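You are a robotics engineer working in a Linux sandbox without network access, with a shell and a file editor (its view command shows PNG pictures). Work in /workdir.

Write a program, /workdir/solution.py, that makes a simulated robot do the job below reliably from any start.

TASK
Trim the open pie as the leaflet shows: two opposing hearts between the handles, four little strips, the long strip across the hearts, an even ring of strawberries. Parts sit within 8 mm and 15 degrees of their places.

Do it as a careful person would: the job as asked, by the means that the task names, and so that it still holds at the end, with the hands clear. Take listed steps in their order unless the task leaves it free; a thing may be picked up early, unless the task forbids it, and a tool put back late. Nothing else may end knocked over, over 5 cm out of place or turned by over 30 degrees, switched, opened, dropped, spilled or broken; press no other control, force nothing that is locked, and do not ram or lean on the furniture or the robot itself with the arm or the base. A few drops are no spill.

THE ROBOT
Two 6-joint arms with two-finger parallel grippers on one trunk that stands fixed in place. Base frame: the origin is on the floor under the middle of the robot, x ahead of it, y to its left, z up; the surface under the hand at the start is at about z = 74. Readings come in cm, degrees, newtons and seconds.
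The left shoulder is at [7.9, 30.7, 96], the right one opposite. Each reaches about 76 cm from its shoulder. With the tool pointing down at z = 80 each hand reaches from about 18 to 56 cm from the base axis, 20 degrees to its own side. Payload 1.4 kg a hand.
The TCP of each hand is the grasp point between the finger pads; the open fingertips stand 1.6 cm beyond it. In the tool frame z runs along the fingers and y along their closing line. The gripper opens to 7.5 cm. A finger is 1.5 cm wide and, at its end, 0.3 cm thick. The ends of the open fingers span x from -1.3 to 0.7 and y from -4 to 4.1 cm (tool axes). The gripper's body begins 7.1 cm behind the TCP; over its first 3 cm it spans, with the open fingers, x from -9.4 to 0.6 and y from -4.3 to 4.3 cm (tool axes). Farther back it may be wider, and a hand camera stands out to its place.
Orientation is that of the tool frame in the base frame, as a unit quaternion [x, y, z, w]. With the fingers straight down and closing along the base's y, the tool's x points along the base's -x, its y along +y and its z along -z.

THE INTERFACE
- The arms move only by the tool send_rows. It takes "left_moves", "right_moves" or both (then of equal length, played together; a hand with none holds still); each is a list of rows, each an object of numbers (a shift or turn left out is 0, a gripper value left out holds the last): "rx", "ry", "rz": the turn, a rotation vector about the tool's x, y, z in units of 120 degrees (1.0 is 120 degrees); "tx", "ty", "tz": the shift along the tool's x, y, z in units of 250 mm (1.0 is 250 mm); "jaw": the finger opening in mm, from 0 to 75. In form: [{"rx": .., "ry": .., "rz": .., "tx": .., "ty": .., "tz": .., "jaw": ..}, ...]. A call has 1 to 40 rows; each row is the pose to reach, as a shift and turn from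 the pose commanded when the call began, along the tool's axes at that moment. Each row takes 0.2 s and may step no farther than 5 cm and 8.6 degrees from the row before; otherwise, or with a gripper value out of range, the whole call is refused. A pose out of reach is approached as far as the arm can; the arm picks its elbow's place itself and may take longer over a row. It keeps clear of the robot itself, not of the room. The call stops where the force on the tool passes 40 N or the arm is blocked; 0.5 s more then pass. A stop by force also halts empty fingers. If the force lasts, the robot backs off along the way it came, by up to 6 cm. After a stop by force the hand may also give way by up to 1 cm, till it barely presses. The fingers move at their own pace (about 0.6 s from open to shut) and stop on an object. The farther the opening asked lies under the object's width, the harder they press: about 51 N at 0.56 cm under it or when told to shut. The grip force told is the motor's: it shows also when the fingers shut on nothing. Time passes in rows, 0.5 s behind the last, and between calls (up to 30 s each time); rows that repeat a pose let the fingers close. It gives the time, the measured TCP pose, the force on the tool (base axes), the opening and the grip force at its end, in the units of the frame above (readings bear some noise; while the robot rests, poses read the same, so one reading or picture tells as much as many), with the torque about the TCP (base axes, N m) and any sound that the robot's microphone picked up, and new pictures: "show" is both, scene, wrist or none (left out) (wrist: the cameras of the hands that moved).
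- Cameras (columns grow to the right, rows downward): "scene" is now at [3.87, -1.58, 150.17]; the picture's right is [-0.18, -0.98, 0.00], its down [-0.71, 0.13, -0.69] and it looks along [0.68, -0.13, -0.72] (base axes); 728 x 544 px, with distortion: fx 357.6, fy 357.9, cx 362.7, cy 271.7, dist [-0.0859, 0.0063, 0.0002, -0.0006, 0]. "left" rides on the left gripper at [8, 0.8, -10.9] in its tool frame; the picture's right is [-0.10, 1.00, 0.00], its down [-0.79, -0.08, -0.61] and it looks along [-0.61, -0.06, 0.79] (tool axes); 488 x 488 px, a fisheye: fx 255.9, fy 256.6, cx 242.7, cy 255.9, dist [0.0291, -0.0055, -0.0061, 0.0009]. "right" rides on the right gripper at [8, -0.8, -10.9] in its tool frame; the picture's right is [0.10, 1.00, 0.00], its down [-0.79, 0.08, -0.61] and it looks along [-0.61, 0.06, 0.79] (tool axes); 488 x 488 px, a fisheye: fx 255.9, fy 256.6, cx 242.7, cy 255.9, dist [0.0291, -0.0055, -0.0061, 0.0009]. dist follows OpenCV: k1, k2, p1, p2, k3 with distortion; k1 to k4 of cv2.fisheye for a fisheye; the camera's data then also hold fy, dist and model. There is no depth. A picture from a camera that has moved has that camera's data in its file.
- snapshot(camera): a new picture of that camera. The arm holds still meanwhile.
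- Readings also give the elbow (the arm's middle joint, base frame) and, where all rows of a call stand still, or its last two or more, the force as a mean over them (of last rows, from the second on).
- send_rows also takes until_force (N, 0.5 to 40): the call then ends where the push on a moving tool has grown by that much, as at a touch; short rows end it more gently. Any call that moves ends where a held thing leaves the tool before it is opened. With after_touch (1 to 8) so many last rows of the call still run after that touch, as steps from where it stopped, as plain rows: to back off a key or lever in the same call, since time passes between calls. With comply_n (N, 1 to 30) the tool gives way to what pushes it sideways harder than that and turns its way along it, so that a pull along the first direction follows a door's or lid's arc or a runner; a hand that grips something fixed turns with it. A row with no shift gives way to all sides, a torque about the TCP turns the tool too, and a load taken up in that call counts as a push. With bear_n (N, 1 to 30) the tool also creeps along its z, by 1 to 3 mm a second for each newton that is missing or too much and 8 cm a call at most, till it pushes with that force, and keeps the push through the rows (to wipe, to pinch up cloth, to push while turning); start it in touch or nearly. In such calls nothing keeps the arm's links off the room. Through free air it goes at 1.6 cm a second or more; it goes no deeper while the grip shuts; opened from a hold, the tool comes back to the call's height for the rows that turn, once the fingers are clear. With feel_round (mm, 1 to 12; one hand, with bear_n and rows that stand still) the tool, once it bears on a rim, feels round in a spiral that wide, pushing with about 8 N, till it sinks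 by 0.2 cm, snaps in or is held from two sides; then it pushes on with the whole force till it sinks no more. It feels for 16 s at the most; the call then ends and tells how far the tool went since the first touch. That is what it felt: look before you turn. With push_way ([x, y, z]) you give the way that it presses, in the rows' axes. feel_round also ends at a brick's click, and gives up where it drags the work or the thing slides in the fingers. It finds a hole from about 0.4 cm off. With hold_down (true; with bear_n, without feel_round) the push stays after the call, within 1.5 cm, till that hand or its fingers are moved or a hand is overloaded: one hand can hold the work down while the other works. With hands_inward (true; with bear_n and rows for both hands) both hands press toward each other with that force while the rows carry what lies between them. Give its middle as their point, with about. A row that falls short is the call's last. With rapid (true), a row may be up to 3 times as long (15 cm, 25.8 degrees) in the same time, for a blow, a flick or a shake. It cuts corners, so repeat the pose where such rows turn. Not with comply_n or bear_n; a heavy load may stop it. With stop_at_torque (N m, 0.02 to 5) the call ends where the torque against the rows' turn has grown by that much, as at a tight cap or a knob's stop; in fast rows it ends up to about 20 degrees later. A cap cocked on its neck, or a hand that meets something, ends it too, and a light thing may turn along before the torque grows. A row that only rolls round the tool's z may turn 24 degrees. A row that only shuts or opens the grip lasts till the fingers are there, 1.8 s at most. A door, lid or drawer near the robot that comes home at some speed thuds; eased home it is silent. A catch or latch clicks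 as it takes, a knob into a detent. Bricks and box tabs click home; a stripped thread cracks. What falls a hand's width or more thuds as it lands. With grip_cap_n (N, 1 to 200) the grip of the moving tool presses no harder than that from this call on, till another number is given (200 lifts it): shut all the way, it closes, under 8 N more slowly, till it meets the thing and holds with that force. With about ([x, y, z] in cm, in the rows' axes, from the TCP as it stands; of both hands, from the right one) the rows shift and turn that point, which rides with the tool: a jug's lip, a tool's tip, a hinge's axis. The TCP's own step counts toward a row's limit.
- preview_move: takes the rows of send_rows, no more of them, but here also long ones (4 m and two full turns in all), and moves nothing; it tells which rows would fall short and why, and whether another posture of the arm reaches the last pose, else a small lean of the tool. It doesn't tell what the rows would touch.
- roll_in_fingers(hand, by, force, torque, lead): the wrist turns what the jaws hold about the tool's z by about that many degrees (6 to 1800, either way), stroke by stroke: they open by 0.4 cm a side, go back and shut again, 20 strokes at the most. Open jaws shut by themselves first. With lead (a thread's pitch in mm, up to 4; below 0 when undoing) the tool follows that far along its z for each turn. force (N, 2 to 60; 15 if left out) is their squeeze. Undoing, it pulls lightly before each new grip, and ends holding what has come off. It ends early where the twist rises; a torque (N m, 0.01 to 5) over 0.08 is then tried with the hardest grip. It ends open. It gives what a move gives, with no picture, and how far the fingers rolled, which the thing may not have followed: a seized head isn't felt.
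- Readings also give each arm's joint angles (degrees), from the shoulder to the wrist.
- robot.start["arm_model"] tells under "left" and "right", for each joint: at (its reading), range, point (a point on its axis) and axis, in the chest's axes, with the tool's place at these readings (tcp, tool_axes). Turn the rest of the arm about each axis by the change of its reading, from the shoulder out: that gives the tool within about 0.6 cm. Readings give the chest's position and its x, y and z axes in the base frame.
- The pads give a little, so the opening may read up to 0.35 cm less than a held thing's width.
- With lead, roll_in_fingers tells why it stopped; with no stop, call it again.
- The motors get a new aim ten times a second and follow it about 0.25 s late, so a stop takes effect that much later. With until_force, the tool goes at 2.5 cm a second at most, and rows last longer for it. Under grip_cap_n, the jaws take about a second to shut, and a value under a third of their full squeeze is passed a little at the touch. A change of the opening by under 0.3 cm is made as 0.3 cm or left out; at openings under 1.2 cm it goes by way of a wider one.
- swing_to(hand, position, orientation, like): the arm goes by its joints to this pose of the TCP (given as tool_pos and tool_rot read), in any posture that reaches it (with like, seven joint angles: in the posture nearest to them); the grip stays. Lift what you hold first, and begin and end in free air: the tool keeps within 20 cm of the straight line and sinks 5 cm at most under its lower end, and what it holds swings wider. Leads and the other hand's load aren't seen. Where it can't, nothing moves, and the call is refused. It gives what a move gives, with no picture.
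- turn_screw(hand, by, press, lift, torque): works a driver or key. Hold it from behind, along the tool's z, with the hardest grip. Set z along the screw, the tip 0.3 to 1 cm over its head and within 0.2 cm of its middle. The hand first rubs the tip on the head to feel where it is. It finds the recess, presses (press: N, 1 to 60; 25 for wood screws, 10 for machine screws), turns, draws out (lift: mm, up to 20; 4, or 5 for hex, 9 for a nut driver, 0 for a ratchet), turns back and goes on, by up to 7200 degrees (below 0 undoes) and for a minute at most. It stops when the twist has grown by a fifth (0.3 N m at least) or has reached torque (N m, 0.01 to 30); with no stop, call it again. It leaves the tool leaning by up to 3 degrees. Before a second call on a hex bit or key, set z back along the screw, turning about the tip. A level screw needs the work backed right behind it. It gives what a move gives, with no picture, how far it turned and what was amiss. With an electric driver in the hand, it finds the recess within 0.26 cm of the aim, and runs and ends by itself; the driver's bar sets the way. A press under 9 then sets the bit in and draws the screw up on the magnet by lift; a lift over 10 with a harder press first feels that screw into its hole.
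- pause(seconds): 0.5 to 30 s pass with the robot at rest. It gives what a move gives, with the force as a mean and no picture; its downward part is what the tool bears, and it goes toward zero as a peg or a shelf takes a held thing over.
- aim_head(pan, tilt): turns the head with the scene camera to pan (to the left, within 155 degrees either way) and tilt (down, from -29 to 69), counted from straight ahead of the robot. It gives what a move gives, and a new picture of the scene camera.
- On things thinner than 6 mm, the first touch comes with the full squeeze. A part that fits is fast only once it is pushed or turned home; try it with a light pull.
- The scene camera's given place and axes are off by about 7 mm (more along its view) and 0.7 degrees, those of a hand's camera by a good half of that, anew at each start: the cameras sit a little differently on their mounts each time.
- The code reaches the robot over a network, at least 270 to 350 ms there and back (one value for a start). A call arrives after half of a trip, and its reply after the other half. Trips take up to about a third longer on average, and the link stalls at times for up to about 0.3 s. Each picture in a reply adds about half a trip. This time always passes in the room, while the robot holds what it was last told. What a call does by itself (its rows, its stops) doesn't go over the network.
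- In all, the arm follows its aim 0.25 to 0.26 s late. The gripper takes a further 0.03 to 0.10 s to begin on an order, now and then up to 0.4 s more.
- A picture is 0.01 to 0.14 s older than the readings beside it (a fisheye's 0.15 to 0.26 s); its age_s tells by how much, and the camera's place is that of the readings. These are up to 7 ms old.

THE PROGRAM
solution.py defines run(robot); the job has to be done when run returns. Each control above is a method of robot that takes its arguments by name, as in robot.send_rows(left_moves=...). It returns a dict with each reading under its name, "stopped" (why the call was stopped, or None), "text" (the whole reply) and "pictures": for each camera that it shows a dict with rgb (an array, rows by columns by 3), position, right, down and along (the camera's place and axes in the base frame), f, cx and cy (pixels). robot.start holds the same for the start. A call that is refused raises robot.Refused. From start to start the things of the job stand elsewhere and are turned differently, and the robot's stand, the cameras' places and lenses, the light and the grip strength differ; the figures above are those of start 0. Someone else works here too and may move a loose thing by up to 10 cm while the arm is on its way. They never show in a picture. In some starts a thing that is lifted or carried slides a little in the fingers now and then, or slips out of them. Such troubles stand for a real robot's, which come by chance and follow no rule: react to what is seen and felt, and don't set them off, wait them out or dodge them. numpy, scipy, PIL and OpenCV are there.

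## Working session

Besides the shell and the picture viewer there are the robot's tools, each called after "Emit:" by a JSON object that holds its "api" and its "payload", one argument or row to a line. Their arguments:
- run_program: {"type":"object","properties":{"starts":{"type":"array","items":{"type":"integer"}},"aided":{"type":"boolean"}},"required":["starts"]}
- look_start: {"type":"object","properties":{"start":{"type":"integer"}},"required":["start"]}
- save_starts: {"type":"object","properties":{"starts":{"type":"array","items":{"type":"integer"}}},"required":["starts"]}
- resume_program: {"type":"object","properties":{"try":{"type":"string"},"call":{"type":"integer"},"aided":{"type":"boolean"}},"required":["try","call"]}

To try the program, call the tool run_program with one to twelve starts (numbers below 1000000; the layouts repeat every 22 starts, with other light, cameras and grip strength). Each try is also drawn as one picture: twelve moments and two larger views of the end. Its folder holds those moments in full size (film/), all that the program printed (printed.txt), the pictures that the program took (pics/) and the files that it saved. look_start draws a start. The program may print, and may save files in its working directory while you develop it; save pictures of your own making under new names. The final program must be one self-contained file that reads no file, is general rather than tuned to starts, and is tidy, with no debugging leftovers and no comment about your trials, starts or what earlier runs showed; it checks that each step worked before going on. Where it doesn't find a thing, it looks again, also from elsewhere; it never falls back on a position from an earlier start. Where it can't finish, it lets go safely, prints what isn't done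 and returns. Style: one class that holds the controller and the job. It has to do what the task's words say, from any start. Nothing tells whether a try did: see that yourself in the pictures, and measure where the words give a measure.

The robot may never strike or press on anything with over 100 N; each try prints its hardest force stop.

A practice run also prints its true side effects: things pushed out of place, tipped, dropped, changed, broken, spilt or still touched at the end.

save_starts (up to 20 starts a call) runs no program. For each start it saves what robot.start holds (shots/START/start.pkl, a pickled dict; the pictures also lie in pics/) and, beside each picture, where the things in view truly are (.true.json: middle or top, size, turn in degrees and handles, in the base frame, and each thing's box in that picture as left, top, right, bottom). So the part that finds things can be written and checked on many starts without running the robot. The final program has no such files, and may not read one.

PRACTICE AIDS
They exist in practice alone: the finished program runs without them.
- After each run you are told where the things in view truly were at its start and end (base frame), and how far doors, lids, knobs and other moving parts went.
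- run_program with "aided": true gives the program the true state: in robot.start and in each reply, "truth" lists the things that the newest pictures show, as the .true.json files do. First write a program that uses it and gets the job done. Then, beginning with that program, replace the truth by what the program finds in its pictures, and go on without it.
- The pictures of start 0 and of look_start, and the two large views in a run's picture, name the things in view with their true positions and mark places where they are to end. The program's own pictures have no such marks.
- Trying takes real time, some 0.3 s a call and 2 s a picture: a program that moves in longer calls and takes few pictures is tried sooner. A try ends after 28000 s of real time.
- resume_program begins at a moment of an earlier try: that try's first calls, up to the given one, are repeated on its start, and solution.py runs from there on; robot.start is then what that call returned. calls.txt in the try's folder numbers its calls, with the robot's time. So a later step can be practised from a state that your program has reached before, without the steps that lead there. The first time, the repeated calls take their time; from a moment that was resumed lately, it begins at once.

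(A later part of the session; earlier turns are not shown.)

```bash
cd /workdir && cat src/p2_see.py
```

```text
class PieTrimmer:
    def __init__(self, robot):
        self.robot, self.reading = robot, robot.start
        self.state, self.spread = np.zeros(0), np.zeros((0, 0))
        self.head = self.allot(HEAD_SPREAD)
        self.arms = {hand: self.new_arm(hand) for hand in HANDS}
        self.pie = self.new_thing("pie")
        self.parts = [self.new_thing(kind) for kind, *_ in DESIGN]
        self.tint, self.looks, self.home = {}, 0, None
        self.ground = np.full(MAP_SHAPE, TABLE, np.float32)
        self.table, self.clutter = np.ones(MAP_SHAPE, bool), np.zeros(MAP_SHAPE, bool)
        self.reserved, self.red_board = np.zeros(MAP_SHAPE, bool), np.zeros(MAP_SHAPE, np.uint8)

    # ---- What is known: the filter's state ----

    def allot(self, spread):
        slots = np.arange(len(spread)) + len(self.state)
        self.state = np.r_[self.state, np.zeros(len(spread))]
        self.spread = np.pad(self.spread, (0, len(spread)))
        self.spread[slots, slots] = np.square(spread)
        return slots

    def new_arm(self, hand):
        q = self.joints(hand)
        mount = inverse(shift(arm_base(hand)) @ forward(q)) @ self.told_pose(self.reading["pictures"][hand])
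        arm = Record(slots=self.allot(ARM_SPREAD), mount=mount, last_look=q, lean=0.0, command=q, in_step=False,
                     lag=FRICTION_LAG.copy(), sag=np.zeros(6), parked=False, held=None)
        self.state[arm.slots[SLACK]] = BACKLASH
        return arm

    def new_thing(self, kind):
        return Record(kind=kind, slots=self.allot(np.zeros(6)), origin=None, hand=None, seen=-1, lost=True,
                      sought=False, place=None, setbacks=0, doubts=0, patience=0, unlikely=0.0)

    def joints(self, hand):
        angles, side = self.reading[hand + "_joint angles"], SIDE[hand]
        return np.array([-side * angles[0], angles[1], angles[3] - ELBOW_KINK, angles[4] + ELBOW_KINK,
                         -side * (angles[5] - 90), -side * angles[6]])

    def jaw(self, hand):
        return self.reading[hand + "_gripper_width"]

    def arm_errors(self, hand, state):
        """Where the arm's base truly is, and by how much its joints truly differ from their readings."""
        arm = self.arms[hand]
        errors = state[..., arm.slots]
        offset = errors[..., OFFSET] + errors[..., LOCAL]
        offset[..., 0] -= errors[..., SLACK] * arm.lean
        return shift(arm_base(hand)) @ rigid(errors[..., STAND]), offset

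    def tool_pose(self, hand, q=None, state=None):
        base, offset = self.arm_errors(hand, self.state if state is None else state)
        return base @ forward((self.joints(hand) if q is None else q) + offset)

    def joints_for(self, hand, pose):
        base, offset = self.arm_errors(hand, self.state)
        return backward(inverse(base) @ pose) - offset

    @staticmethod
    def told_pose(picture):
        pose = shift(picture["position"])
        left, _, right = np.linalg.svd(np.transpose([picture[axis] for axis in ("right", "down", "along")]))
        pose[:3, :3] = left @ right
        return pose

    def camera_pose(self, view, state=None):
        state = self.state if state is None else state
        if view.camera == "scene":
            return self.told_pose(view.lens) @ rigid(state[..., self.head])
        arm = self.arms[view.camera]
        return self.tool_pose(view.camera, state=state) @ arm.mount @ rigid(state[..., arm.slots[MOUNT]])

    def local_pose(self, thing, state=None):
        """A thing's pose in the room, or in the hand that holds it."""
        if thing.kind == "fingers":
            return thing.origin
        error = rigid((self.state if state is None else state)[..., thing.slots])
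        pose = error @ thing.origin
        pose[..., :3, 3] = error[..., :3, 3] + thing.origin[:3, 3]
        return pose

    def pose(self, thing, state=None):
        pose = self.local_pose(thing, state)
        return self.tool_pose(thing.hand, state=state) @ pose if thing.hand else pose

    def position(self, thing):
        return self.pose(thing)[:3, 3]

    def corners(self, thing):
        return apply(self.pose(thing), SHAPES[thing.kind])

    def suppose(self, thing, pose, spread, hand=None):
        """Forget where the thing was, and take it to be about here."""
        thing.origin, thing.hand = pose, hand
        self.state[thing.slots] = self.spread[thing.slots] = self.spread[:, thing.slots] = 0
        self.spread[thing.slots, thing.slots] = np.square(spread)

    def suppose_resting(self, thing, spot, yaw, lying=False, spread=(1.5, 30.0)):
        floor, doubt = self.floor_under(thing, spot)
        pose = resting_pose(thing.kind, spot, floor, yaw, LYING_TILT * lying)
        rock = 0.02 if thing is self.pie else 0.3 + 10 * doubt
        spin = 0.0 if thing.kind == "berry" and not lying else spread[1]
        self.suppose(thing, pose, [spread[0], spread[0], doubt, rock, rock, spin])

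    def floor_under(self, thing, spot):
        """The height of what a thing at this spot rests on, and how sure that is."""
        if thing is self.pie:
            return TABLE, 0.02
        if self.on_pie(spot):
            under = [other for other in self.resting() if other is not thing and other.kind == "heart"
                     and thing.kind == "long strip" and length(self.position(other)[:2] - spot[:2]) < 5]
            return FILLING + PASTRY_THICKNESS * bool(under), 0.08
        around = self.ground[cells(spot[:2] + circle(1.5, 8))]
        if np.ptp(around) == 0:
            return float(around[0]), 0.04
        return (TABLE + BOARD) / 2, 0.4

    def on_pie(self, spot, radius=12.0):
        return self.pie.origin is not None and length(spot[:2] - self.position(self.pie)[:2]) < radius

    def resting(self):
        return [part for part in self.parts if part.origin is not None and not part.hand]

    def is_lying(self, thing):
        return thing.kind == "berry" and self.pose(thing)[Z, Z] < 0.8

    def yaw(self, thing, pose=None):
        pose = self.pose(thing) if pose is None else pose
        return bearing(pose[:3, Z] if thing.kind == "berry" and pose[Z, Z] < 0.8 else pose[:3, X])

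    # ---- Seeing ----

    def make_view(self, camera, picture):
        """Turn a picture into colour fields, and mark what the hand itself hides."""
        view = Record(camera=camera, lens=picture)
        image = cv2.GaussianBlur(np.asarray(picture["rgb"], np.float32), (0, 0), 0.8)
        view.hidden = np.ones(image.shape[:2], np.uint8)
        view.hidden[4:-4, 4:-4] = 0
        if camera != "scene":
            rows, columns = np.indices(view.hidden.shape)
            view.hidden[np.hypot(columns - picture["cx"], rows - picture["cy"]) > 1.08 * picture["f"]] = 1
        if camera not in self.tint:
            pixels = self.pixels(view, np.c_[(*combinations(np.arange(28, 76), np.arange(-70, 40)),
                                              np.full(48 * 110, TABLE))])
            colours = sample(image, pixels)[:, 0]
            grey = colours[(colours.min(1) > 50) & (np.ptp(colours, axis=1) < 0.22 * colours.max(1))]
            self.tint[camera] = np.median(grey / grey.mean(1, keepdims=True), 0) if len(grey) else np.ones(3)
        view.image = image / self.tint[camera].astype(np.float32)
        red, green, blue = np.moveaxis(view.image, -1, 0)
        redness = (red - green) / (red + green + 8)
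        cream = np.clip(((green - blue) / (green + blue + 30) - 0.2 * np.maximum(redness, 0)) / 0.085, 0, 1)
        depth = np.maximum((red - blue) / (red + blue + 8), 0.45)
        ripe = 1.15 * np.log(np.maximum(red - green, 17) + 10) + 2.35 * depth - 4.85
        view.fields = {
            "red": np.clip(redness / 0.45, 0, 1),
            "ripe": cv2.morphologyEx(ripe, cv2.MORPH_CLOSE, disc(2)),  # tells a berry from the filling
            "filling": np.clip((redness - 0.12) / 0.4, 0, 1),
            "cream": cream,
            "pale": np.clip((0.38 - redness) / 0.3, 0, 1),
            "blue": np.clip((blue - red) / (blue + red + 20) / 0.065, 0, 1),
            "dark": -np.log(red + 12) / 0.7,
        }
        return view

    def pixels(self, view, points):
        return project(view.lens, apply(inverse(self.camera_pose(view)), points))

    def hide_hand(self, view):
        jaw, tool = self.jaw(view.camera), self.tool_pose(view.camera)
        for solid in (*fingers(FINGER_END, jaw), *fingers(FINGER_ROOT, jaw), PALM, MOTOR):
            fill_hull(view.hidden, self.pixels(view, apply(tool, solid)), 1, rim=3)

    def silhouettes(self, view, things, rim):
        mask = np.zeros_like(view.hidden)
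        into_camera = inverse(self.camera_pose(view))
        for thing in things:
            points = apply(into_camera @ self.pose(thing), SHAPES[thing.kind])
            if unit(points.mean(0))[Z] > 0.1:
                fill_hull(mask, project(view.lens, points), 1, rim)
        return mask

    def crust_mask(self, view):
        mask, pie = self.silhouettes(view, [self.pie], 1), self.pose(self.pie)
        filling = filling_outline((inverse(pie) @ self.camera_pose(view))[:3, 3])[0] * [0.97, 0.97, 1]
        fill_hull(mask, self.pixels(view, apply(pie, filling)), 0)
        return mask

    def edges_of(self, view, thing, eye):
        """The outlines of a thing that can be followed: points, normals, colour fields and model error."""
        if thing.kind == "pie":
            return [(*filling_outline(eye), ["filling"], 0.08), (*handles_outline(eye), ["blue"], 0.06)]
        if thing.kind == "fingers":
            pairs = [outline(finger, eye, 70) for finger in fingers(FINGER_END, self.jaw(view.camera))]
            return [(points[points[:, Z] > -0.5], normals[points[:, Z] > -0.5], ["dark"], 0.03)
                    for points, normals in pairs]
        points, normals = outline(self.arms[thing.hand].held.shape if thing.hand else SHAPES[thing.kind], eye, 40)
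        real = (thing.kind != "heart") | (abs(points[:, X]) > 0.9) | (points[:, Y] < 0)
        if thing.kind == "berry":
            return [(points, normals, *((["ripe"], 0.12) if self.is_on_pie(thing) else (["red", "ripe"], 0.035)))]
        return [(points[real], normals[real], ["pale", "cream"], 0.035)]

    def fit(self, view, thing):
        """Pull a thing's outline onto the edges in a view. Gives the filter's update and how well it fits."""
        camera_slots = self.head if view.camera == "scene" else self.arms[view.camera].slots
        slots = thing.slots if thing.hand and thing.kind != "fingers" else np.r_[camera_slots, thing.slots]
        prior = self.spread[np.ix_(slots, slots)]
        nudges = np.zeros((len(slots) + 1, len(self.state)))
        nudges[np.arange(len(slots)) + 1, slots] = 1e-3
        others = [other for other in self.parts if other is not thing and not other.lost]
        covered = self.silhouettes(view, others, 2) | view.hidden
        if thing.kind in PINCHES and not self.pie.lost:
            covered |= self.crust_mask(view)
        behind_pie = covered | self.silhouettes(view, [self.pie] * (thing is not self.pie and not self.pie.lost), 2)
        change, reach, focal = np.zeros(len(slots)), None, view.lens["f"]
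        result = Record(shown=0.0, misfit=1.0, surprise=0.0, gain=None)
        for rounds_left in range(12, 0, -1):
            states = self.state + nudges
            states[:, slots] += change
            poses = self.pose(thing, states)
            relative = inverse(self.camera_pose(view, states)) @ poses
            if unit(relative[0, :3, 3])[Z] < 0.2:
                return result
            found, total, shown = [], 0, 0
            for points, normals, fields, error in self.edges_of(view, thing, inverse(relative[0])[:3, 3]):
                if not len(points):
                    continue
                seen_at = apply(relative, points)
                normals = normals @ relative[0, :3, :3].T
                pixels = project(view.lens, seen_at[0])
                across = unit(project(view.lens, seen_at[0] + 0.01 * normals) - pixels)
                scale = focal / length(seen_at[0])
                slope = 1e3 * np.einsum("nkj,kj->kn", seen_at[1:] - seen_at[0], normals) * scale[:, None]
                if reach is None:
                    reach = np.clip(2 + 2.5 * np.sqrt(np.sum(slope @ prior * slope, 1).mean()), 4, 70)
                offset, good = find_edges([view.fields[name] for name in fields], pixels, across, reach)
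                low = apply(poses[0], points)[:, Z] < FILLING - 0.5
                free = [np.where(low, sample(behind_pie, at, 1)[:, 0], sample(covered, at, 1)[:, 0]) == 0
                        for at in (pixels, pixels + offset[:, None] * across)]
                total, shown = total + len(points), shown + free[0].sum()
                miss = np.sum(rays(view.lens, pixels + offset[:, None] * across) * normals, 1) * focal
                found.append(np.c_[miss, np.hypot(0.3, error * scale), slope][good & free[0] & free[1]])
            found = np.vstack(found)
            result.shown = shown / total
            if len(found) < 8:
                return Record(shown=result.shown, misfit=1.0, surprise=0.0, gain=None)
            miss, noise, slope = found[:, 0], found[:, 1], found[:, 2:]
            weight = 1 / (1 + (miss / np.maximum(reach / 2, 2 * noise)) ** 2) ** 2 / noise ** 2
            weight *= min(1.0, (30 if thing is self.pie else 12) / shown)
            weights = np.diag(weight) - np.outer(weight, weight) / (weight.sum() + 4.0)
            information = slope.T @ weights @ slope
            solver = np.linalg.inv(np.eye(len(slots)) + information @ prior)
            gain = solver @ slope.T @ weights @ (miss + slope @ change)
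            step, change = slope @ (prior @ gain - change), prior @ gain
            if reach <= 3 and (abs(step).max() < 0.3 or rounds_left == 1):
                break
            reach = max(3.0, min(0.65 * reach, 3.0 * 1.6 ** (rounds_left - 3)))
        miss = miss - step
        miss -= np.clip(np.median(miss), -1, 1)
        result.misfit = (np.minimum((miss / (3 * noise)) ** 2, 1).sum() + shown - len(miss)) / shown
        result.surprise, result.slots = gain @ prior @ gain, slots
        result.gain, result.shrink = gain, solver @ information
        return result

    def accept(self, thing, fit):
        link = self.spread[:, fit.slots]
        self.state += link @ fit.gain
        self.spread -= link @ fit.shrink @ link.T
        self.spread = (self.spread + self.spread.T) / 2
        thing.seen, thing.lost, thing.sought, thing.doubts = self.looks, False, False, 0

    def try_guess(self, view, thing, guess):
        self.suppose_resting(thing, *guess, spread=(2.0, 12.0) if thing is self.pie else (0.6, 25.0))
        return self.fit(view, thing)

    def best_guess(self, view, thing, spot, stances=None):
        """The resting pose (spot, yaw, lying) near a spot in which a thing fits a view best, and its misfit."""
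        if thing.kind == "berry":
            in_ring = self.on_pie(spot) and any(length(self.goals(index)[0, :2, 3] - spot[:2]) < 0.9 for index in RING)
            guesses = [(spot, yaw, lying) for lying in stances or (False, True)[:2 - in_ring]
                       for yaw in range(0, 360, 45 if lying else 360)]
        else:
            count = {"heart": 10, "little strip": 5, "long strip": 12, "pie": 12}[thing.kind]
            guesses = [(spot, yaw, False) for yaw in np.arange(count) * SYMMETRY[thing.kind] / count]
        before, scores = (self.state.copy(), self.spread.copy(), thing.origin), []
        for guess in guesses:
            fit = self.try_guess(view, thing, guess)
            scores.append(fit.misfit + 0.04 * guess[2] + (fit.shown < 0.45))
        self.state, self.spread, thing.origin = before
        return Record(guess=guesses[np.argmin(scores)], misfit=min(scores))

    def adopt(self, view, thing, guess):
        before = None if thing.origin is None else self.pose(thing)
        thing.unlikely *= before is not None and self.is_lying(thing) == guess[2]
        fit = self.try_guess(view, thing, guess)
        if fit.gain is not None:
            self.accept(thing, fit)
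        if thing is self.pie and before is not None:
            self.take_along(before)

    def take_along(self, before):
        """The pie has moved from this pose, and with it all that lies on it: the parts now share its error."""
        after = min(alike("pie", self.pose(self.pie)), key=lambda pose: -pose[:3, X] @ before[:3, X])
        self.pie.origin = self.pie.origin @ inverse(self.pose(self.pie)) @ after
        for part in self.resting():
            if length(self.position(part)[:2] - before[:2, 3]) < 12.0:
                self.suppose(part, after @ inverse(before) @ self.pose(part), RIDING)
                lever, link = np.radians(self.position(part) - after[:3, 3]), np.eye(6)
                link[:3, 3:] = np.cross(np.eye(3), lever).T
                self.spread[part.slots] += link @ self.spread[self.pie.slots]
                self.spread[:, part.slots] += self.spread[:, self.pie.slots] @ link.T

    def follow(self, view, thing):
        """Check a thing at the place where it is believed to be.

        A part on the pie is given one more chance, and more are given to one that was given up too soon before.
        """
        fit = self.fit(view, thing)
        good = fit.shown > 0.3 and fit.misfit < 0.45 and fit.surprise < 25
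        eye = self.camera_pose(view)[:3, 3]
        distance = length(self.position(thing) - eye)
        near = distance < 36 and (eye[Z] - FILLING > 0.42 * distance or not self.is_on_pie(thing))
        settled = thing is not self.pie and self.is_on_pie(thing) and not thing.lost
        clear = near or view.camera == "scene" and not (settled and thing.kind == "berry")
        gone = clear and fit.shown > 0.6 and (fit.misfit > 0.6 or fit.surprise > 25)
        thing.doubts += gone
        if near and thing.kind == "berry" and self.is_on_pie(thing) and fit.shown > 0.6:
            guess = self.other_stance(view, thing)
            if guess:
                return self.adopt(view, thing, guess)
        vague = not good or thing.kind == "berry" and fit.misfit > 0.12
        if near and thing is not self.pie and fit.shown > 0.6 and (thing.doubts > 1 if settled else vague):
            best = self.best_guess(view, thing, self.position(thing))
            if best.misfit < (0.6 * fit.misfit if good else 0.3) and not self.is_taken(thing, best.guess[0]):
                return self.adopt(view, thing, best.guess)
        if good:
            thing.patience += 2 * (thing.lost and thing.doubts > 0 and not self.is_on_pie(thing))
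            self.accept(thing, fit)
        elif gone and thing.doubts > settled + thing.patience:
            thing.lost = True

    def other_stance(self, view, berry):
        """A berry shows poorly against the filling, so it takes several views to tell that it has fallen over,
        or that it stands after all. Once they do, this gives its pose."""
        lying, spot = self.is_lying(berry), self.position(berry)
        same, other = (self.best_guess(view, berry, spot, [stance]) for stance in (lying, not lying))
        berry.unlikely = max(berry.unlikely + np.log((same.misfit + 0.02) / (other.misfit + 0.02)) - 0.1, 0.0)
        return other.guess if berry.unlikely > 2.0 and other.misfit < 0.35 else None

    def follow_held(self, view, hand):
        """See how the thing sits in the fingers; it may have slid."""
        held = self.arms[hand].held
        for spread, misfit in ((SEATED, 0.25), (SLID, 0.3)):
            self.suppose(held.thing, held.seat, spread, hand)
            fit = self.fit(view, held.thing)
            if fit.misfit < misfit and fit.surprise < 12:
                self.accept(held.thing, fit)
                held.seat = self.local_pose(held.thing) if spread is SLID else held.seat
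                return
        self.suppose(held.thing, held.seat, SEATED, hand)

    def is_taken(self, thing, spot):
        return any(other is not thing and other.kind == thing.kind and not other.lost
                   and length(self.position(other)[:2] - spot[:2]) < 1.5 for other in self.resting())

    def candidates(self, view, kind):
        """Spots where a patch of the kind's colour and size shows that no known thing accounts for."""
        known = [thing for thing in self.parts if not thing.lost and kind != "pie"]
        mask = view.fields["red" if kind in ("berry", "pie") else "cream"] > 0.55
        if kind == "berry" and not self.pie.lost:
            filling = mask & (self.silhouettes(view, [self.pie], 2) > 0)
            fallen = any(part.lost and part.origin is not None and part.kind == kind for part in self.parts)
            level = np.median(view.fields["ripe"][filling]) + 0.6 if fallen and filling.any() else np.inf
            mask &= ~filling | (view.fields["ripe"] > level)
        mask &= (view.hidden == 0) & (self.silhouettes(view, known, 2) == 0)
        mask = cv2.morphologyEx(mask.astype(np.uint8), cv2.MORPH_OPEN, disc(1))
        mask = cv2.morphologyEx(mask, cv2.MORPH_CLOSE, disc(1))
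        count, labels, stats, middles = cv2.connectedComponentsWithStats(mask)
        least, most = {"heart": (7, 26), "little strip": (2, 9), "long strip": (6, 22),
                       "berry": (2.5, 24), "pie": (100, 480)}[kind]
        camera, spots = self.camera_pose(view), []
        for label in np.flatnonzero(stats[1:, cv2.CC_STAT_AREA] > 15) + 1:
            pixels = middles[label][None]
            if kind == "berry":
                depth = ndimage.gaussian_filter(ndimage.distance_transform_edt(labels == label), 1.0)
                tops = (depth == ndimage.maximum_filter(depth, 5)) & (depth > 0.7 * depth.max())
                pixels = np.argwhere(tops)[:4, ::-1]
            for ray in rays(view.lens, pixels) @ camera[:3, :3].T:
                if ray[Z] > -0.2:
                    continue
                upper, lower = (camera[:3, 3] + ray * (height - camera[Z, 3]) / ray[Z]
                                for height in (FILLING + 0.4, BOARD + (0.9 if kind == "berry" else 0.4)))
                spot = upper if kind == "pie" or self.on_pie(upper) else lower
                area = stats[label, cv2.CC_STAT_AREA] * (length(spot - camera[:3, 3]) / view.lens["f"]) ** 2
                by_table = self.table[cells(spot[:2] + circle(8.0))].any()
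                in_clutter = self.clutter[cells(spot[:2] + circle(1.5))].all()
                on_crust = kind in PINCHES and self.on_pie(spot) and not self.on_pie(spot, 10.0)
                if least < area < most and by_table and not (in_clutter or on_crust) and min(self.reaches(spot)) < 81:
                    spots.append(spot)
        return spots

    def discover(self, view, kind):
        """Give the lost things of a kind the unexplained patches that fit best."""
        lost = [thing for thing in (self.pie, *self.parts) if thing.kind == kind and thing.lost and not thing.hand]
        finds = [self.best_guess(view, lost[0], spot) for spot in (self.candidates(view, kind) if lost else [])]
        for find in sorted(finds, key=lambda find: find.misfit):
            spot = find.guess[0]
            lost.sort(key=lambda thing: 15 if thing.origin is None else length(self.position(thing) - spot))
            if lost and find.misfit < 0.35 and not self.is_taken(lost[0], spot):
                self.adopt(view, lost.pop(0), find.guess)

    def study(self, view):
        """Bring everything that is known up to date with a view."""
        self.looks += 1
        if view.camera != "scene":
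            arm, q = self.arms[view.camera], self.joints(view.camera)
            kept, slots = 0.93 * np.exp(-length(q - arm.last_look) / 50), arm.slots[LOCAL]
            arm.last_look = q
            self.state[slots] *= kept
            self.spread[slots] *= kept
            self.spread[:, slots] *= kept
            self.spread[slots, slots] += (1 - kept ** 2) * LOCAL_SPREAD ** 2
            if not arm.held:
                tips = Record(kind="fingers", slots=np.zeros(0, int), origin=np.eye(4), hand=view.camera)
                fit = self.fit(view, tips)
                if fit.misfit < 0.4:
                    self.accept(tips, fit)
            self.hide_hand(view)
            if arm.held:
                self.follow_held(view, view.camera)
        # The crust's crimps repeat, and the handles that settle the pie's turn show best from the head.
        if self.pie.origin is not None and not (self.pie.lost and view.camera == "scene"):
            self.follow(view, self.pie)
        if view.camera == "scene" or self.pie.sought:
            self.discover(view, "pie")
        middle = self.camera_pose(view)[:3, 3]
        for thing in sorted(self.resting(), key=lambda part: length(self.position(part) - middle)):
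            self.follow(view, thing)
        for kind in ("long strip", "heart", "little strip", "berry"):
            self.discover(view, kind)

    def map_table(self, view):
        """Map the table's top, the two boards on it, and whatever else stands there."""
        rows, columns = np.indices(MAP_SHAPE).reshape(2, -1)
        points = np.c_[np.c_[rows, columns] * CELL + MAP_CORNER, np.full(len(rows), BOARD)]
        pixels = self.pixels(view, points).reshape(MAP_SHAPE + (2,))
        image = np.log(cv2.GaussianBlur(view.image, (0, 0), 1.2) + 10)
        rough = np.hypot(cv2.Sobel(image, -1, 1, 0), cv2.Sobel(image, -1, 0, 1)).max(2) / 8
        plain = (rough < 0.022) & (np.ptp(image, axis=2) < 0.17) & (view.hidden == 0)
        plain, colours = sample(plain.astype(np.uint8), pixels), sample(image, pixels)
        bare, reds = patches_of(plain, 1.5), patches_of(sample(view.fields["red"], pixels) > 0.6, 3.0)
        if not bare or not reds:
            raise Trouble("the table with the pie was not found")
        colours, (rows, columns) = colours - colours[bare[0]].mean(0), np.nonzero(bare[0])
        accounted = np.any([patch for patch in bare if np.median(colours[patch, 1]) > -0.45
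                            and rows.mean() <= np.nonzero(patch)[0].mean()
                            and columns.min() - 10 / CELL < np.nonzero(patch)[1].mean() < columns.max() + 10 / CELL],
                           0).astype(np.uint8)
        table = np.zeros_like(accounted)
        fill_hull(table, np.argwhere(accounted)[:, ::-1], 1)
        fill_hull(accounted, np.argwhere(reds[0])[:, ::-1], 1, rim=int(6 / CELL))
        self.table, self.ground[:], self.red_board[:] = table > 0, TABLE, 0
        for field in (image.min(2) / 0.2, view.fields["red"] / 0.4):
            corners = find_board(sample(field, pixels))
            fill_hull(self.ground, corners, BOARD)
            fill_hull(accounted, corners, 1, rim=int(3 / CELL))
        fill_hull(self.red_board, corners, 1)
        like_table = (colours[..., 1] > -0.3) & (colours[..., 1] < 0.15) & (np.ptp(colours, axis=2) < 0.09)
        gaps = opened((plain > 0) & like_table, 1.0)
        self.clutter = opened(self.table & ~gaps & (accounted == 0), 5.5)

    def unclutter(self, parts):
        """Where a part stands, nothing else does: what is mapped right around it is its own image, or shadow."""
        clutter = self.clutter.astype(np.uint8)
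        for part in parts:
            if not part.lost:
                draw(clutter, self.position(part)[:2] + circle(4.0), 0)
        self.clutter = opened(clutter, 5.5)
```

```bash
cd /workdir && cat src/p3_move.py; cat dev/replay.py; cat tmp/r219.py
```

```text
    # ---- Moving ----

    def call(self, control, **arguments):
        """Use one of the robot's controls, and keep its readings."""
        before = {hand: self.joints(hand)[0] for hand in HANDS}
        self.reading = getattr(self.robot, control)(**arguments)
        for hand, arm in self.arms.items():
            arm.lean = np.clip(arm.lean + (self.joints(hand)[0] - before[hand]) / BACKLASH, -1, 1)

    def swing(self, hand, q):
        """Go by the robot's own means. After that it is known which pose the next rows count from."""
        pose = shift(arm_base(hand)) @ forward(q)
        self.call("swing_to", hand=hand, position=pose[:3, 3].tolist(),
                  orientation=Rotation.from_matrix(pose[:3, :3]).as_quat().tolist())
        self.arms[hand].command, self.arms[hand].in_step = q, not self.reading["stopped"]

    def with_lead(self, hand, path, push):
        """What to ask of the joints so that they follow a path in spite of their friction and of a push
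        that the tool is to exert. Also gives the way in which each joint moves last, if it clearly does."""
        arm, steps = self.arms[hand], np.diff(path, axis=0)
        ways = np.sign(steps) * (abs(steps) > 0.002) * (np.ptp(path, axis=0) > 0.08)
        ways[0] = ways[1]
        levers = (forward(path[-1] + np.eye(6))[:, :3, 3] - forward(path[-1])[:3, 3]) * np.degrees(0.01)
        middle = arm.sag + levers @ push / STIFFNESS
        lead, last, asked = arm.command - path[0], np.zeros(6), []
        for q, way in zip(path[1:], ways):
            last = np.where(way == 0, last, way)
            wanted = np.where(last == 0, np.clip(lead, middle - arm.lag, middle + arm.lag), middle + last * arm.lag)
            lead = lead + np.clip(wanted - lead, -0.75, 0.75)
            asked.append(q + lead)
        return np.array(asked), last * (last * (path[-1] - path[len(path) // 2]) > 0.1)

    def send(self, paths, jaw=None, look=False, pace=1.0, pushes=None):
        """Lead the arms along paths of joint readings, easing in and out."""
        paths = {hand: np.vstack([self.joints(hand), path]) for hand, path in paths.items()}
        steps = np.array([unrigid(inverse(forward(path[:-1])) @ forward(path[1:])) for path in paths.values()])
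        turns = np.array([abs(np.diff(path, axis=0)).max(1) for path in paths.values()])
        effort = np.max([length(steps[..., :3]) / 2.8, length(steps[..., 3:]) / 5.8, turns / 8.0], (0, 1)) / pace
        run = np.r_[0, np.cumsum(effort + 1e-6)]
        legs = int(run[-1] / 20) + 1
        count = int(run[-1] / legs) + 3
        speed = np.r_[0, 0, np.minimum(np.minimum(np.arange(count), np.arange(count)[::-1]) + 1, 3), 0]
        for leg in range(legs):
            pictured = look and leg == legs - 1
            at = (leg + np.cumsum(np.r_[speed, [0] * pictured]) / speed.sum()) * run[-1] / legs
            moves, asked, ways = {}, {}, {}
            for hand, path in paths.items():
                part = np.transpose([np.interp(at, run, joint) for joint in path.T])
                asked[hand], ways[hand] = self.with_lead(hand, part, pushes[hand] if pushes else np.zeros(3))
                rows = unrigid(inverse(forward(self.arms[hand].command)) @ forward(asked[hand])) / ROW_UNITS
                grip = {} if jaw is None else {"jaw": 10.0 * jaw}
                moves[hand + "_moves"] = [dict(zip(ROW_KEYS, row.tolist()), **grip) for row in rows]
            self.call("send_rows", **moves, show="wrist" if pictured else "none")
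            for hand in paths:
                self.note_arrival(hand, asked[hand][-1], ways[hand] * (pushes is None))
            if self.mishap():
                raise Trouble(self.mishap())
        for hand in paths if look else ():
            self.study(self.make_view(hand, self.reading["pictures"][hand]))

    def mishap(self):
        return self.reading["stopped"] or "out of reach" in self.reading["text"] and "a pose was out of reach"

    def note_arrival(self, hand, asked, way):
        """Keep track of the commanded pose, and learn how far the joints trail it."""
        arm, q = self.arms[hand], self.joints(hand)
        arm.command, arm.parked = asked, False
        if self.mishap():
            arm.command, arm.in_step = q + arm.sag, False
        elif q[2] > 20:
            error = np.clip(asked - q - arm.sag - way * arm.lag, -0.4, 0.4) * (way != 0)
            arm.sag += 0.2 * error
            arm.lag = np.clip(arm.lag + 0.1 * error * way, 0.5 * FRICTION_LAG, 2.5 * FRICTION_LAG)

    def set_jaw(self, hand, opening):
        self.call("send_rows", **{hand + "_moves": [{"jaw": 10.0 * min(opening, 7.5)}] * 2}, show="none")
        self.note_arrival(hand, self.arms[hand].command, np.zeros(6))

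    def feels_grip(self, hand, least):
        """Whether the fingers press with this force. Where one reading leaves a doubt, up to three are taken."""
        forces = [self.reading[hand + "_grip_force"]]
        while len(forces) < 3 and abs(np.mean(forces) - least) < 0.3:
            self.call("pause", seconds=0.5)
            forces.append(self.reading[hand + "_grip_force"])
        return np.mean(forces) > least

    def pinch(self, hand, hold):
        """Take hold of soft food: one shortest step from just beside it, and from a little nearer if that is loose.

        Fingers that are held back from the opening asked press on, so less is asked than the step that they make.
        If they press hard before that step, the thing does not lie between them as it should.
        """
        squeezes = 0.12 + 0.07 * np.arange(4) if hold.width > NARROW else 0.065 + 0.025 * np.arange(8)
        for attempt, squeeze in enumerate(squeezes):
            if attempt:
                self.set_jaw(hand, hold.jaw)
            self.set_jaw(hand, hold.width - squeeze + JAW_STEP)
            if self.reading[hand + "_grip_force"] > 3.0:
                break
            start = self.jaw(hand)
            rounded_up = start - NARROW > 0.6 * JAW_STEP
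            self.set_jaw(hand, max(start - 0.72 * JAW_STEP, NARROW) if rounded_up else start - JAW_STEP + 0.03)
            self.call("pause", seconds=0.5)
            if self.feels_grip(hand, 0.85):
                return True
        return False

    def line(self, hand, pose):
        """The joints' path for a straight move to a pose."""
        start, parts = self.tool_pose(hand), np.linspace(0, 1, 9)[1:, None]
        path = self.joints_for(hand, start @ rigid(parts * unrigid(inverse(start) @ pose)))
        swivel = path[-1, 0] - self.joints(hand)[0]
        path[:, 0] += parts[:, 0] * BACKLASH * (np.sign(swivel) - self.arms[hand].lean) * (abs(swivel) > 0.08)
        return np.clip(path, JOINT_LOW - 2, JOINT_HIGH + 2)

    def reach(self, hand, pose, **options):
        self.send({hand: self.line(hand, pose)}, pace=0.5, **options)

    def settle(self, hand, pose):
        """Go straight to a pose, and make up for what the joints fall short by."""
        for within in (0.18, 0.2, 0.25, 0.3):
            self.reach(hand, pose)
            miss = self.tool_pose(hand)[:3, 3] - pose[:3, 3]
            if length(miss) < within:
                break
        if length(miss / [0.6, 0.6, 1.0]) > 1:
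            raise Trouble("the hand fell short of its aim")

    def come_down(self, hand, target, above):
        """Stop just short of a pose until the hand's camera confirms the aim, then go down to it."""
        for _ in range(3):
            self.reach(hand, backed(target(), above), look=True)
            if length(self.tool_pose(hand)[:2, 3] - backed(target(), above)[:2, 3]) < 0.4:
                break
        self.settle(hand, target())

    def hover(self, hand, pose, **options):
        self.travel(hand, self.joints_for(hand, backed(pose, HOVER)), look=True, **options)

    def rise(self, hand, **options):
        self.reach(hand, backed(self.tool_pose(hand), HOVER), **options)

    def travel(self, hand, q, **options):
        """Go to other joint readings, in an arc that is high enough to clear what lies between."""
        arm = self.arms[hand]
        if not arm.in_step:
            with contextlib.suppress(self.robot.Refused):
                self.swing(hand, self.joints(hand))
        points = np.vstack(hand_points(max(self.jaw(hand), options.get("jaw", 0.0))))
        if arm.held:
            points = np.vstack([points, apply(arm.held.seat, SHAPES[arm.held.thing.kind])])
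        heights, parts = self.heights()[-1], np.linspace(0, 1, 25)[1:, None]
        straight = self.joints(hand) + parts * (np.clip(q, JOINT_LOW, JOINT_HIGH) - self.joints(hand))
        arc = np.minimum(1.5 * np.sin(np.pi * parts), 1) * [0, -1, 0, 0, 0, 0]

        def risk(lift):
            room = clearance(apply(self.tool_pose(hand, straight + lift * arc), points), heights)
            return np.sum(np.maximum(2.0 - room, 0) ** 2) + 0.3 * lift

        self.send({hand: straight + min((0, 2, 4, 7, 10, 14, 19, 25), key=risk) * arc}, **options)

    def park(self, hands=HANDS):
        for hand in hands:
            arm, q = self.arms[hand], PARKED * [SIDE[hand], 1, 1, 1, 1, 1]
            if self.looks == 0:
                self.swing(hand, q)
            elif not arm.parked:
                self.travel(hand, q)
            arm.parked = True

    def make_way_for(self, hand):
        self.park(other for other in HANDS if other != hand)

    # ---- Looking about ----

    def survey(self, pan, tilt):
        self.park()
        self.call("aim_head", pan=pan, tilt=tilt)
        self.spread[self.head, self.head] += (0.15 * HEAD_SPREAD) ** 2
        view = self.make_view("scene", self.reading["pictures"]["scene"])
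        self.study(view)
        return view

    def look_at(self, hand, spot, twist=0.0):
        """Take a close picture of a spot from a safe height."""
        aside, tilt, distance = combinations([0, -20, 20, -45, 45], np.arange(-20, 55, 7), [10, 13, 16, 20, 25, 32, 40])
        heading = bearing(spot - arm_base(hand)) + twist + aside
        tools = shift(spot) @ hand_turn(heading, tilt) @ shift(np.c_[0 * tilt - 1.5, 0 * tilt, -distance])
        costs = self.awkwardness(hand, tools) + distance / 8 + abs(aside) / 40
        costs[clearance(apply(tools, np.vstack(hand_points(4.0))), np.maximum(self.heights()[-1], CRUST)) < 4] = np.inf
        if np.isfinite(costs.min()):
            self.make_way_for(hand)
            self.attempt(self.travel, hand, self.joints_for(hand, tools[np.argmin(costs)]), jaw=5.0, look=True)

    @staticmethod
    def reaches(spots):
        """How far out each arm has to reach for these spots."""
        return [length((spots - arm_base(hand))[..., :2]) for hand in HANDS]

    def nearer_hand(self, spot):
        return HANDS[np.argmin(self.reaches(spot))]

    def look_closely(self, things, twists=(0.0, 40.0)):
        for thing in [thing for thing in things if thing.origin is not None][:3]:
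            for twist in twists:
                self.look_at(self.nearer_hand(self.position(thing)), self.position(thing), twist)

    def missing(self):
        return [thing for thing in (self.pie, *self.parts) if thing.lost]

    def search(self):
        """Seek the lost things: where they were last, then from the head, then all over the table."""
        self.look_closely(self.missing(), twists=[0.0])
        for aim in HEAD_AIMS:
            if self.missing():
                self.survey(*aim)
        for thing in self.missing():
            thing.sought = True
        self.look_closely(self.missing(), twists=[45.0, -45.0])
        for y, x in zip(*combinations(np.arange(-70.0, 45.0, 22.0), [40.0, 62.0])):
            spot = np.array([x, y, BOARD])
            if self.missing() and self.table[cells(spot)]:
                self.look_at(self.nearer_hand(spot), spot)

    def keep_track(self):
        """Whatever has gone missing may now be in the way, so it is sought at once."""
        if not all(thing.sought for thing in self.missing()):
            self.search()

    def get_bearings(self, pan, tilt):
        """Map the table, and let each hand's camera see the things from several sides to learn its errors."""
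        self.park()
        self.call("aim_head", pan=pan, tilt=tilt)
        view = self.make_view("scene", self.reading["pictures"]["scene"])
        self.map_table(view)
        self.study(view)
        if self.pie.lost:
            self.search()
        if self.pie.lost:
            raise Trouble("the pie was not found")
        for hand in HANDS:
            spots = [self.position(self.pie) + [0, 0, FILLING - TABLE]]
            others = [self.position(part) for part in self.resting() if self.nearer_hand(self.position(part)) == hand]
            for twist in (0.0, 45.0, -45.0, 0.0, 30.0):
                self.look_at(hand, spots[-1], twist)
                spots.append(max(others + spots[:1], key=lambda spot: length(spot - np.array(spots)).min()))
        self.map_table(self.survey(pan, tilt))
import sys; sys.path.insert(0,'/workdir/dev')
from off import *
from scipy.optimize import least_squares
def pics(run):
    return sorted(((int(os.path.basename(f).split('_')[0]),f.split('_')[-1][:-4],f) for f in glob.glob('/workdir/runs/%s/pics/*.png'%run)))
def load(f):
    p=json.load(open(f[:-3]+'json')); p['rgb']=cv2.imread(f)[:,:,::-1].copy(); return p
def angles(hand,q):
    s=SIDE[hand]; return [-s*q[0],q[1],0,q[2]+ELBOW_KINK,q[3]-ELBOW_KINK,90-s*q[4],-s*q[5]]
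def view_of(c,cam,f):
    p=load(f)
    if cam=='scene':
        c.spread[c.head,c.head]+=(0.15*HEAD_SPREAD)**2
        return c.make_view(cam,p)
    arm=c.arms[cam]; before=c.joints(cam)[0]
    q=backward(inverse(shift(arm_base(cam)))@c.told_pose(p)@inverse(arm.mount))
    c.reading[cam+'_joint angles']=angles(cam,q); arm.lean=np.clip(arm.lean+(q[0]-before)/BACKLASH,-1,1)
    v=c.make_view(cam,p); best=[]
    for jaw in np.arange(1.0,7.6,0.1):
        tool=c.tool_pose(cam); m=np.zeros_like(v.hidden)
        for s in fingers(FINGER_END,jaw): fill_hull(m,c.pixels(v,apply(tool,s)),1)
        rim=cv2.dilate(m,disc(3))-m; d=v.fields['dark']
        best.append((d[m>0].mean()-d[rim>0].mean(),jaw))
    c.reading[cam+'_gripper_width']=max(best)[1]
    return v
def fresh(start):
    s=pickle.load(open('/workdir/shots/%d/start.pkl'%start,'rb'))
    return PieTrimmer(Record(start=s))
def name(c,t): return 'pie' if t is c.pie else '%s%d'%(t.kind[:2],c.parts.index(t))
def study(c,n,cam,f,quiet=False):
    v=view_of(c,cam,f); L=(c.pie,*c.parts); before=[t.lost for t in L]; P=[None if t.origin is None else c.position(t) for t in L]
    c.study(v)
    ch=[('-' if t.lost else '+')+name(c,t)+('' if t.lost else str(c.position(t).round(1))) for t,b in zip(L,before) if t.lost!=b]
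    ch+=['~%s%.1f'%(name(c,t),length(c.position(t)-p)) for t,p,b in zip(L,P,before) if p is not None and not b and length(c.position(t)-p)>.4]
    if not quiet: print(n,cam,'jaw %.1f'%(c.jaw(cam) if cam!='scene' else 0),'pie'*(c.pie.seen==c.looks),'seen',''.join('x' if t.seen==c.looks else '-' if t.lost else '.' for t in c.parts[:7]),'miss',*['%.2f/%.0f'%min(c.miss(t,i) for i in range(7) if DESIGN[i][0]==t.kind) for t in (c.parts[0],c.parts[1],c.parts[6]) if t.origin is not None],*ch)
    return v
import sys; sys.path.insert(0,'/workdir/dev')
from replay import *
c=fresh(219); P=pics('056_start219')
for n,cam,f in P:
    if n==0: continue
    if n<=27:
        if n==3: c.map_table(view_of(c,cam,f))
        v=study(c,n,cam,f,True)
        if n==27: c.map_table(v)
    if n==94:
        c.pie.lost=True; study(c,n,cam,f,True); print('pie',c.position(c.pie),c.yaw(c.pie))
    if n in (96,97): study(c,n,cam,f,True)
for i in range(7):
    c.suppose(c.parts[i],c.goals(i)[0],[.15,.15,.08,.5,.5,2]); c.parts[i].lost=False; c.parts[i].place=i
print([(name(c,t),c.position(t).round(1),t.lost) for t in c.parts[7:]])
print([(i,c.goals(i)[0,:2,3].round(1)) for i in RING])
pickle.dump(c,open('/workdir/tmp/c219.pkl','wb')) if 0 else None
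import copy
state=plain({k:v for k,v in c.__dict__.items() if k!='robot'}); pickle.dump(state,open('/workdir/tmp/c219.pkl','wb'))
```

```bash
cd /workdir && ls runs/056_start219 | head; cat runs/056_start219/printed.txt | head -40; cat dev/off.py | head -60; cat tmp/wide.py
```

```text
calls.txt
film
film.png
pics
printed.txt
solution.py
Trouble: a berry slipped out of the fingers
Trouble: a berry is not where it was
Trouble: a berry is not where it was
Trouble: a long strip is not where it was
Not done: long strip, berry, berry, berry, berry, berry, berry
import sys,pickle,time,json,glob,os; sys.path.insert(0,'/workdir/dev')
import lib
exec(''.join(open(f).read() for f in sorted(glob.glob('/workdir/src/p?_*.py')))+'\nVERBOSE,STOP=False,""\n'+open('/workdir/dev/devlog.py').read())
def overlay(c,view,k=2,gain=1.25):
    im=cv2.resize(np.ascontiguousarray(view.lens['rgb']),None,fx=k,fy=k,interpolation=cv2.INTER_CUBIC).astype(float)*gain
    im[cv2.resize(view.hidden,None,fx=k,fy=k,interpolation=0)>0]+=[0,0,40]
    cam=c.camera_pose(view); L=[t for t in (c.pie,*c.parts) if t.origin is not None]
    if view.camera!='scene': L.append(Record(kind='fingers',origin=np.eye(4),hand=view.camera,seen=c.looks,lost=False))
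    for t in L:
        rel=inverse(cam)@c.pose(t)
        if unit(rel[:3,3])[2]<.2: continue
        col=(0,255,0) if t.seen==c.looks else (255,0,255) if t.lost else (255,255,0)
        if t.kind=='berry' and c.is_lying(t) and t.seen==c.looks: col=(0,255,255)
        for P,N,*_ in c.edges_of(view,t,inverse(rel)[:3,3]):
            for u,v in (project(view.lens,apply(rel,P))+.5)*k:
                if 0<=u<im.shape[1]-1 and 0<=v<im.shape[0]-1: im[int(v):int(v)+1+(k>1),int(u):int(u)+1+(k>1)]=col
    return im if view.camera=='scene' else im[::-1,::-1]
def mapim(c):
    im=np.zeros(MAP_SHAPE+(3,)); im[c.table]=110; im[c.ground>74.1]=(200,200,120); im[c.clutter]=(60,60,200)
    for t in (c.pie,*c.parts):
        if t.origin is not None: draw(im,apply(c.pose(t),SHAPES[t.kind]),(255,0,255) if t.lost else (0,255,255) if t.kind=='berry' and c.is_lying(t) else (200,0,0) if t.kind in('berry','pie') else (255,255,255))
    return im[::-1,::-1]
def unplain(x,memo):
    if isinstance(x,dict):
        if '__rec__' in x:
            if x['__rec__'] not in memo: memo[x['__rec__']]=Record(**{k:unplain(v,memo) for k,v in x.items() if k!='__rec__'})
            return memo[x['__rec__']]
        return {k:unplain(v,memo) for k,v in x.items()}
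    if isinstance(x,list): return [unplain(v,memo) for v in x]
    return x
def restore(path,cls=None):
    d=unplain(pickle.load(open(path,'rb')),{}); c=object.__new__(cls or PieTrimmer); c.__dict__.update(d)
    M=[cv2.imdecode(m,0)>0 for m in d['maps']]; g,c.table,c.clutter,c.reserved=M[:4]; c.red_board=(M[4] if len(M)>4 else 0*g).astype(np.uint8); c.ground=np.where(g,BOARD,TABLE).astype(np.float32)
    for t in (c.pie,*c.parts): t.__dict__.setdefault('doubts',0); t.__dict__.setdefault('patience',0); t.__dict__.setdefault('unlikely',0.0); t.__dict__.setdefault('sought',False)
    return c
def rundir(tag):
    return sorted(glob.glob('/workdir/runs/'+(tag if '_' in tag else '*_start'+tag)))[-1]
def step(tag,n,cam='*',cls=None):
    "controller before the study of call n, and its view"
    d=rundir(tag); f=glob.glob('%s/s%03d_%s.pkl'%(d,n,cam))[0]; cam=f.split('_')[-1][:-4]; c=restore(f,cls); p=c.reading['pictures'][cam]
    best=None
    for g in glob.glob('%s/pics/*_%s.json'%(d,cam)):
        j=json.load(open(g)); e=length(np.array(j['position'])-p['position'])+length(np.array(j['along'])-p['along'])+abs(j['age_s']-p['age_s'])
        if best is None or e<best[0]: best=e,g
    p['rgb']=cv2.imread(best[1][:-4]+'png')[:,:,::-1].copy()
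    return c,c.make_view(cam,p)
def looks(tag): return [(int(os.path.basename(f)[1:].split('_')[0]),f.split('_')[-1][:-4]) for f in sorted(glob.glob(rundir(tag)+'/s[0-9]*.pkl'),key=lambda f:int(os.path.basename(f)[1:].split('_')[0]))]
def grid(ims,w):
    h=max(i.shape[0] for i in ims); v=max(i.shape[1] for i in ims); ims=[np.pad(i,((0,h-i.shape[0]),(0,v-i.shape[1]),(0,0))) for i in ims]; ims+=[0*ims[0]]*(-len(ims)%w)
    return np.vstack([np.hstack(ims[i:i+w]) for i in range(0,len(ims),w)])
import sys,glob,json,cv2,numpy as np
run=sys.argv[1]; tiles=[]
for d in sorted(glob.glob(f'runs/{run}_start*')):
    f=sorted((p for p in glob.glob(d+'/pics/*.png') if 'scene' not in p),key=lambda p:int(p.split('/')[-1].split('_')[0]))[-1]
    im=cv2.imread(f); b,g,r=[im[...,k].astype(int) for k in range(3)]
    m=((r>1.8*g)&(r>1.8*b)&(r>45)).astype(np.uint8); m=cv2.morphologyEx(m,cv2.MORPH_CLOSE,np.ones((15,15),np.uint8))
    n,l,st,c=cv2.connectedComponentsWithStats(m); k=1+np.argmax([st[i,4]/(1+np.hypot(*(c[i]-[244,200]))/60) for i in range(1,n)])
    x,y=c[k]; t=cv2.getRectSubPix(im,(380,300),(float(x),float(y))); t=cv2.resize(t,(450,360),interpolation=cv2.INTER_CUBIC)
    cv2.putText(t,d[-3:],(5,22),0,0.8,(0,255,255),2); tiles.append(t)
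cv2.imwrite(f'tmp/wide_{run}.png',np.vstack([np.hstack(tiles[i:i+4]) for i in range(0,12,4)]))
```

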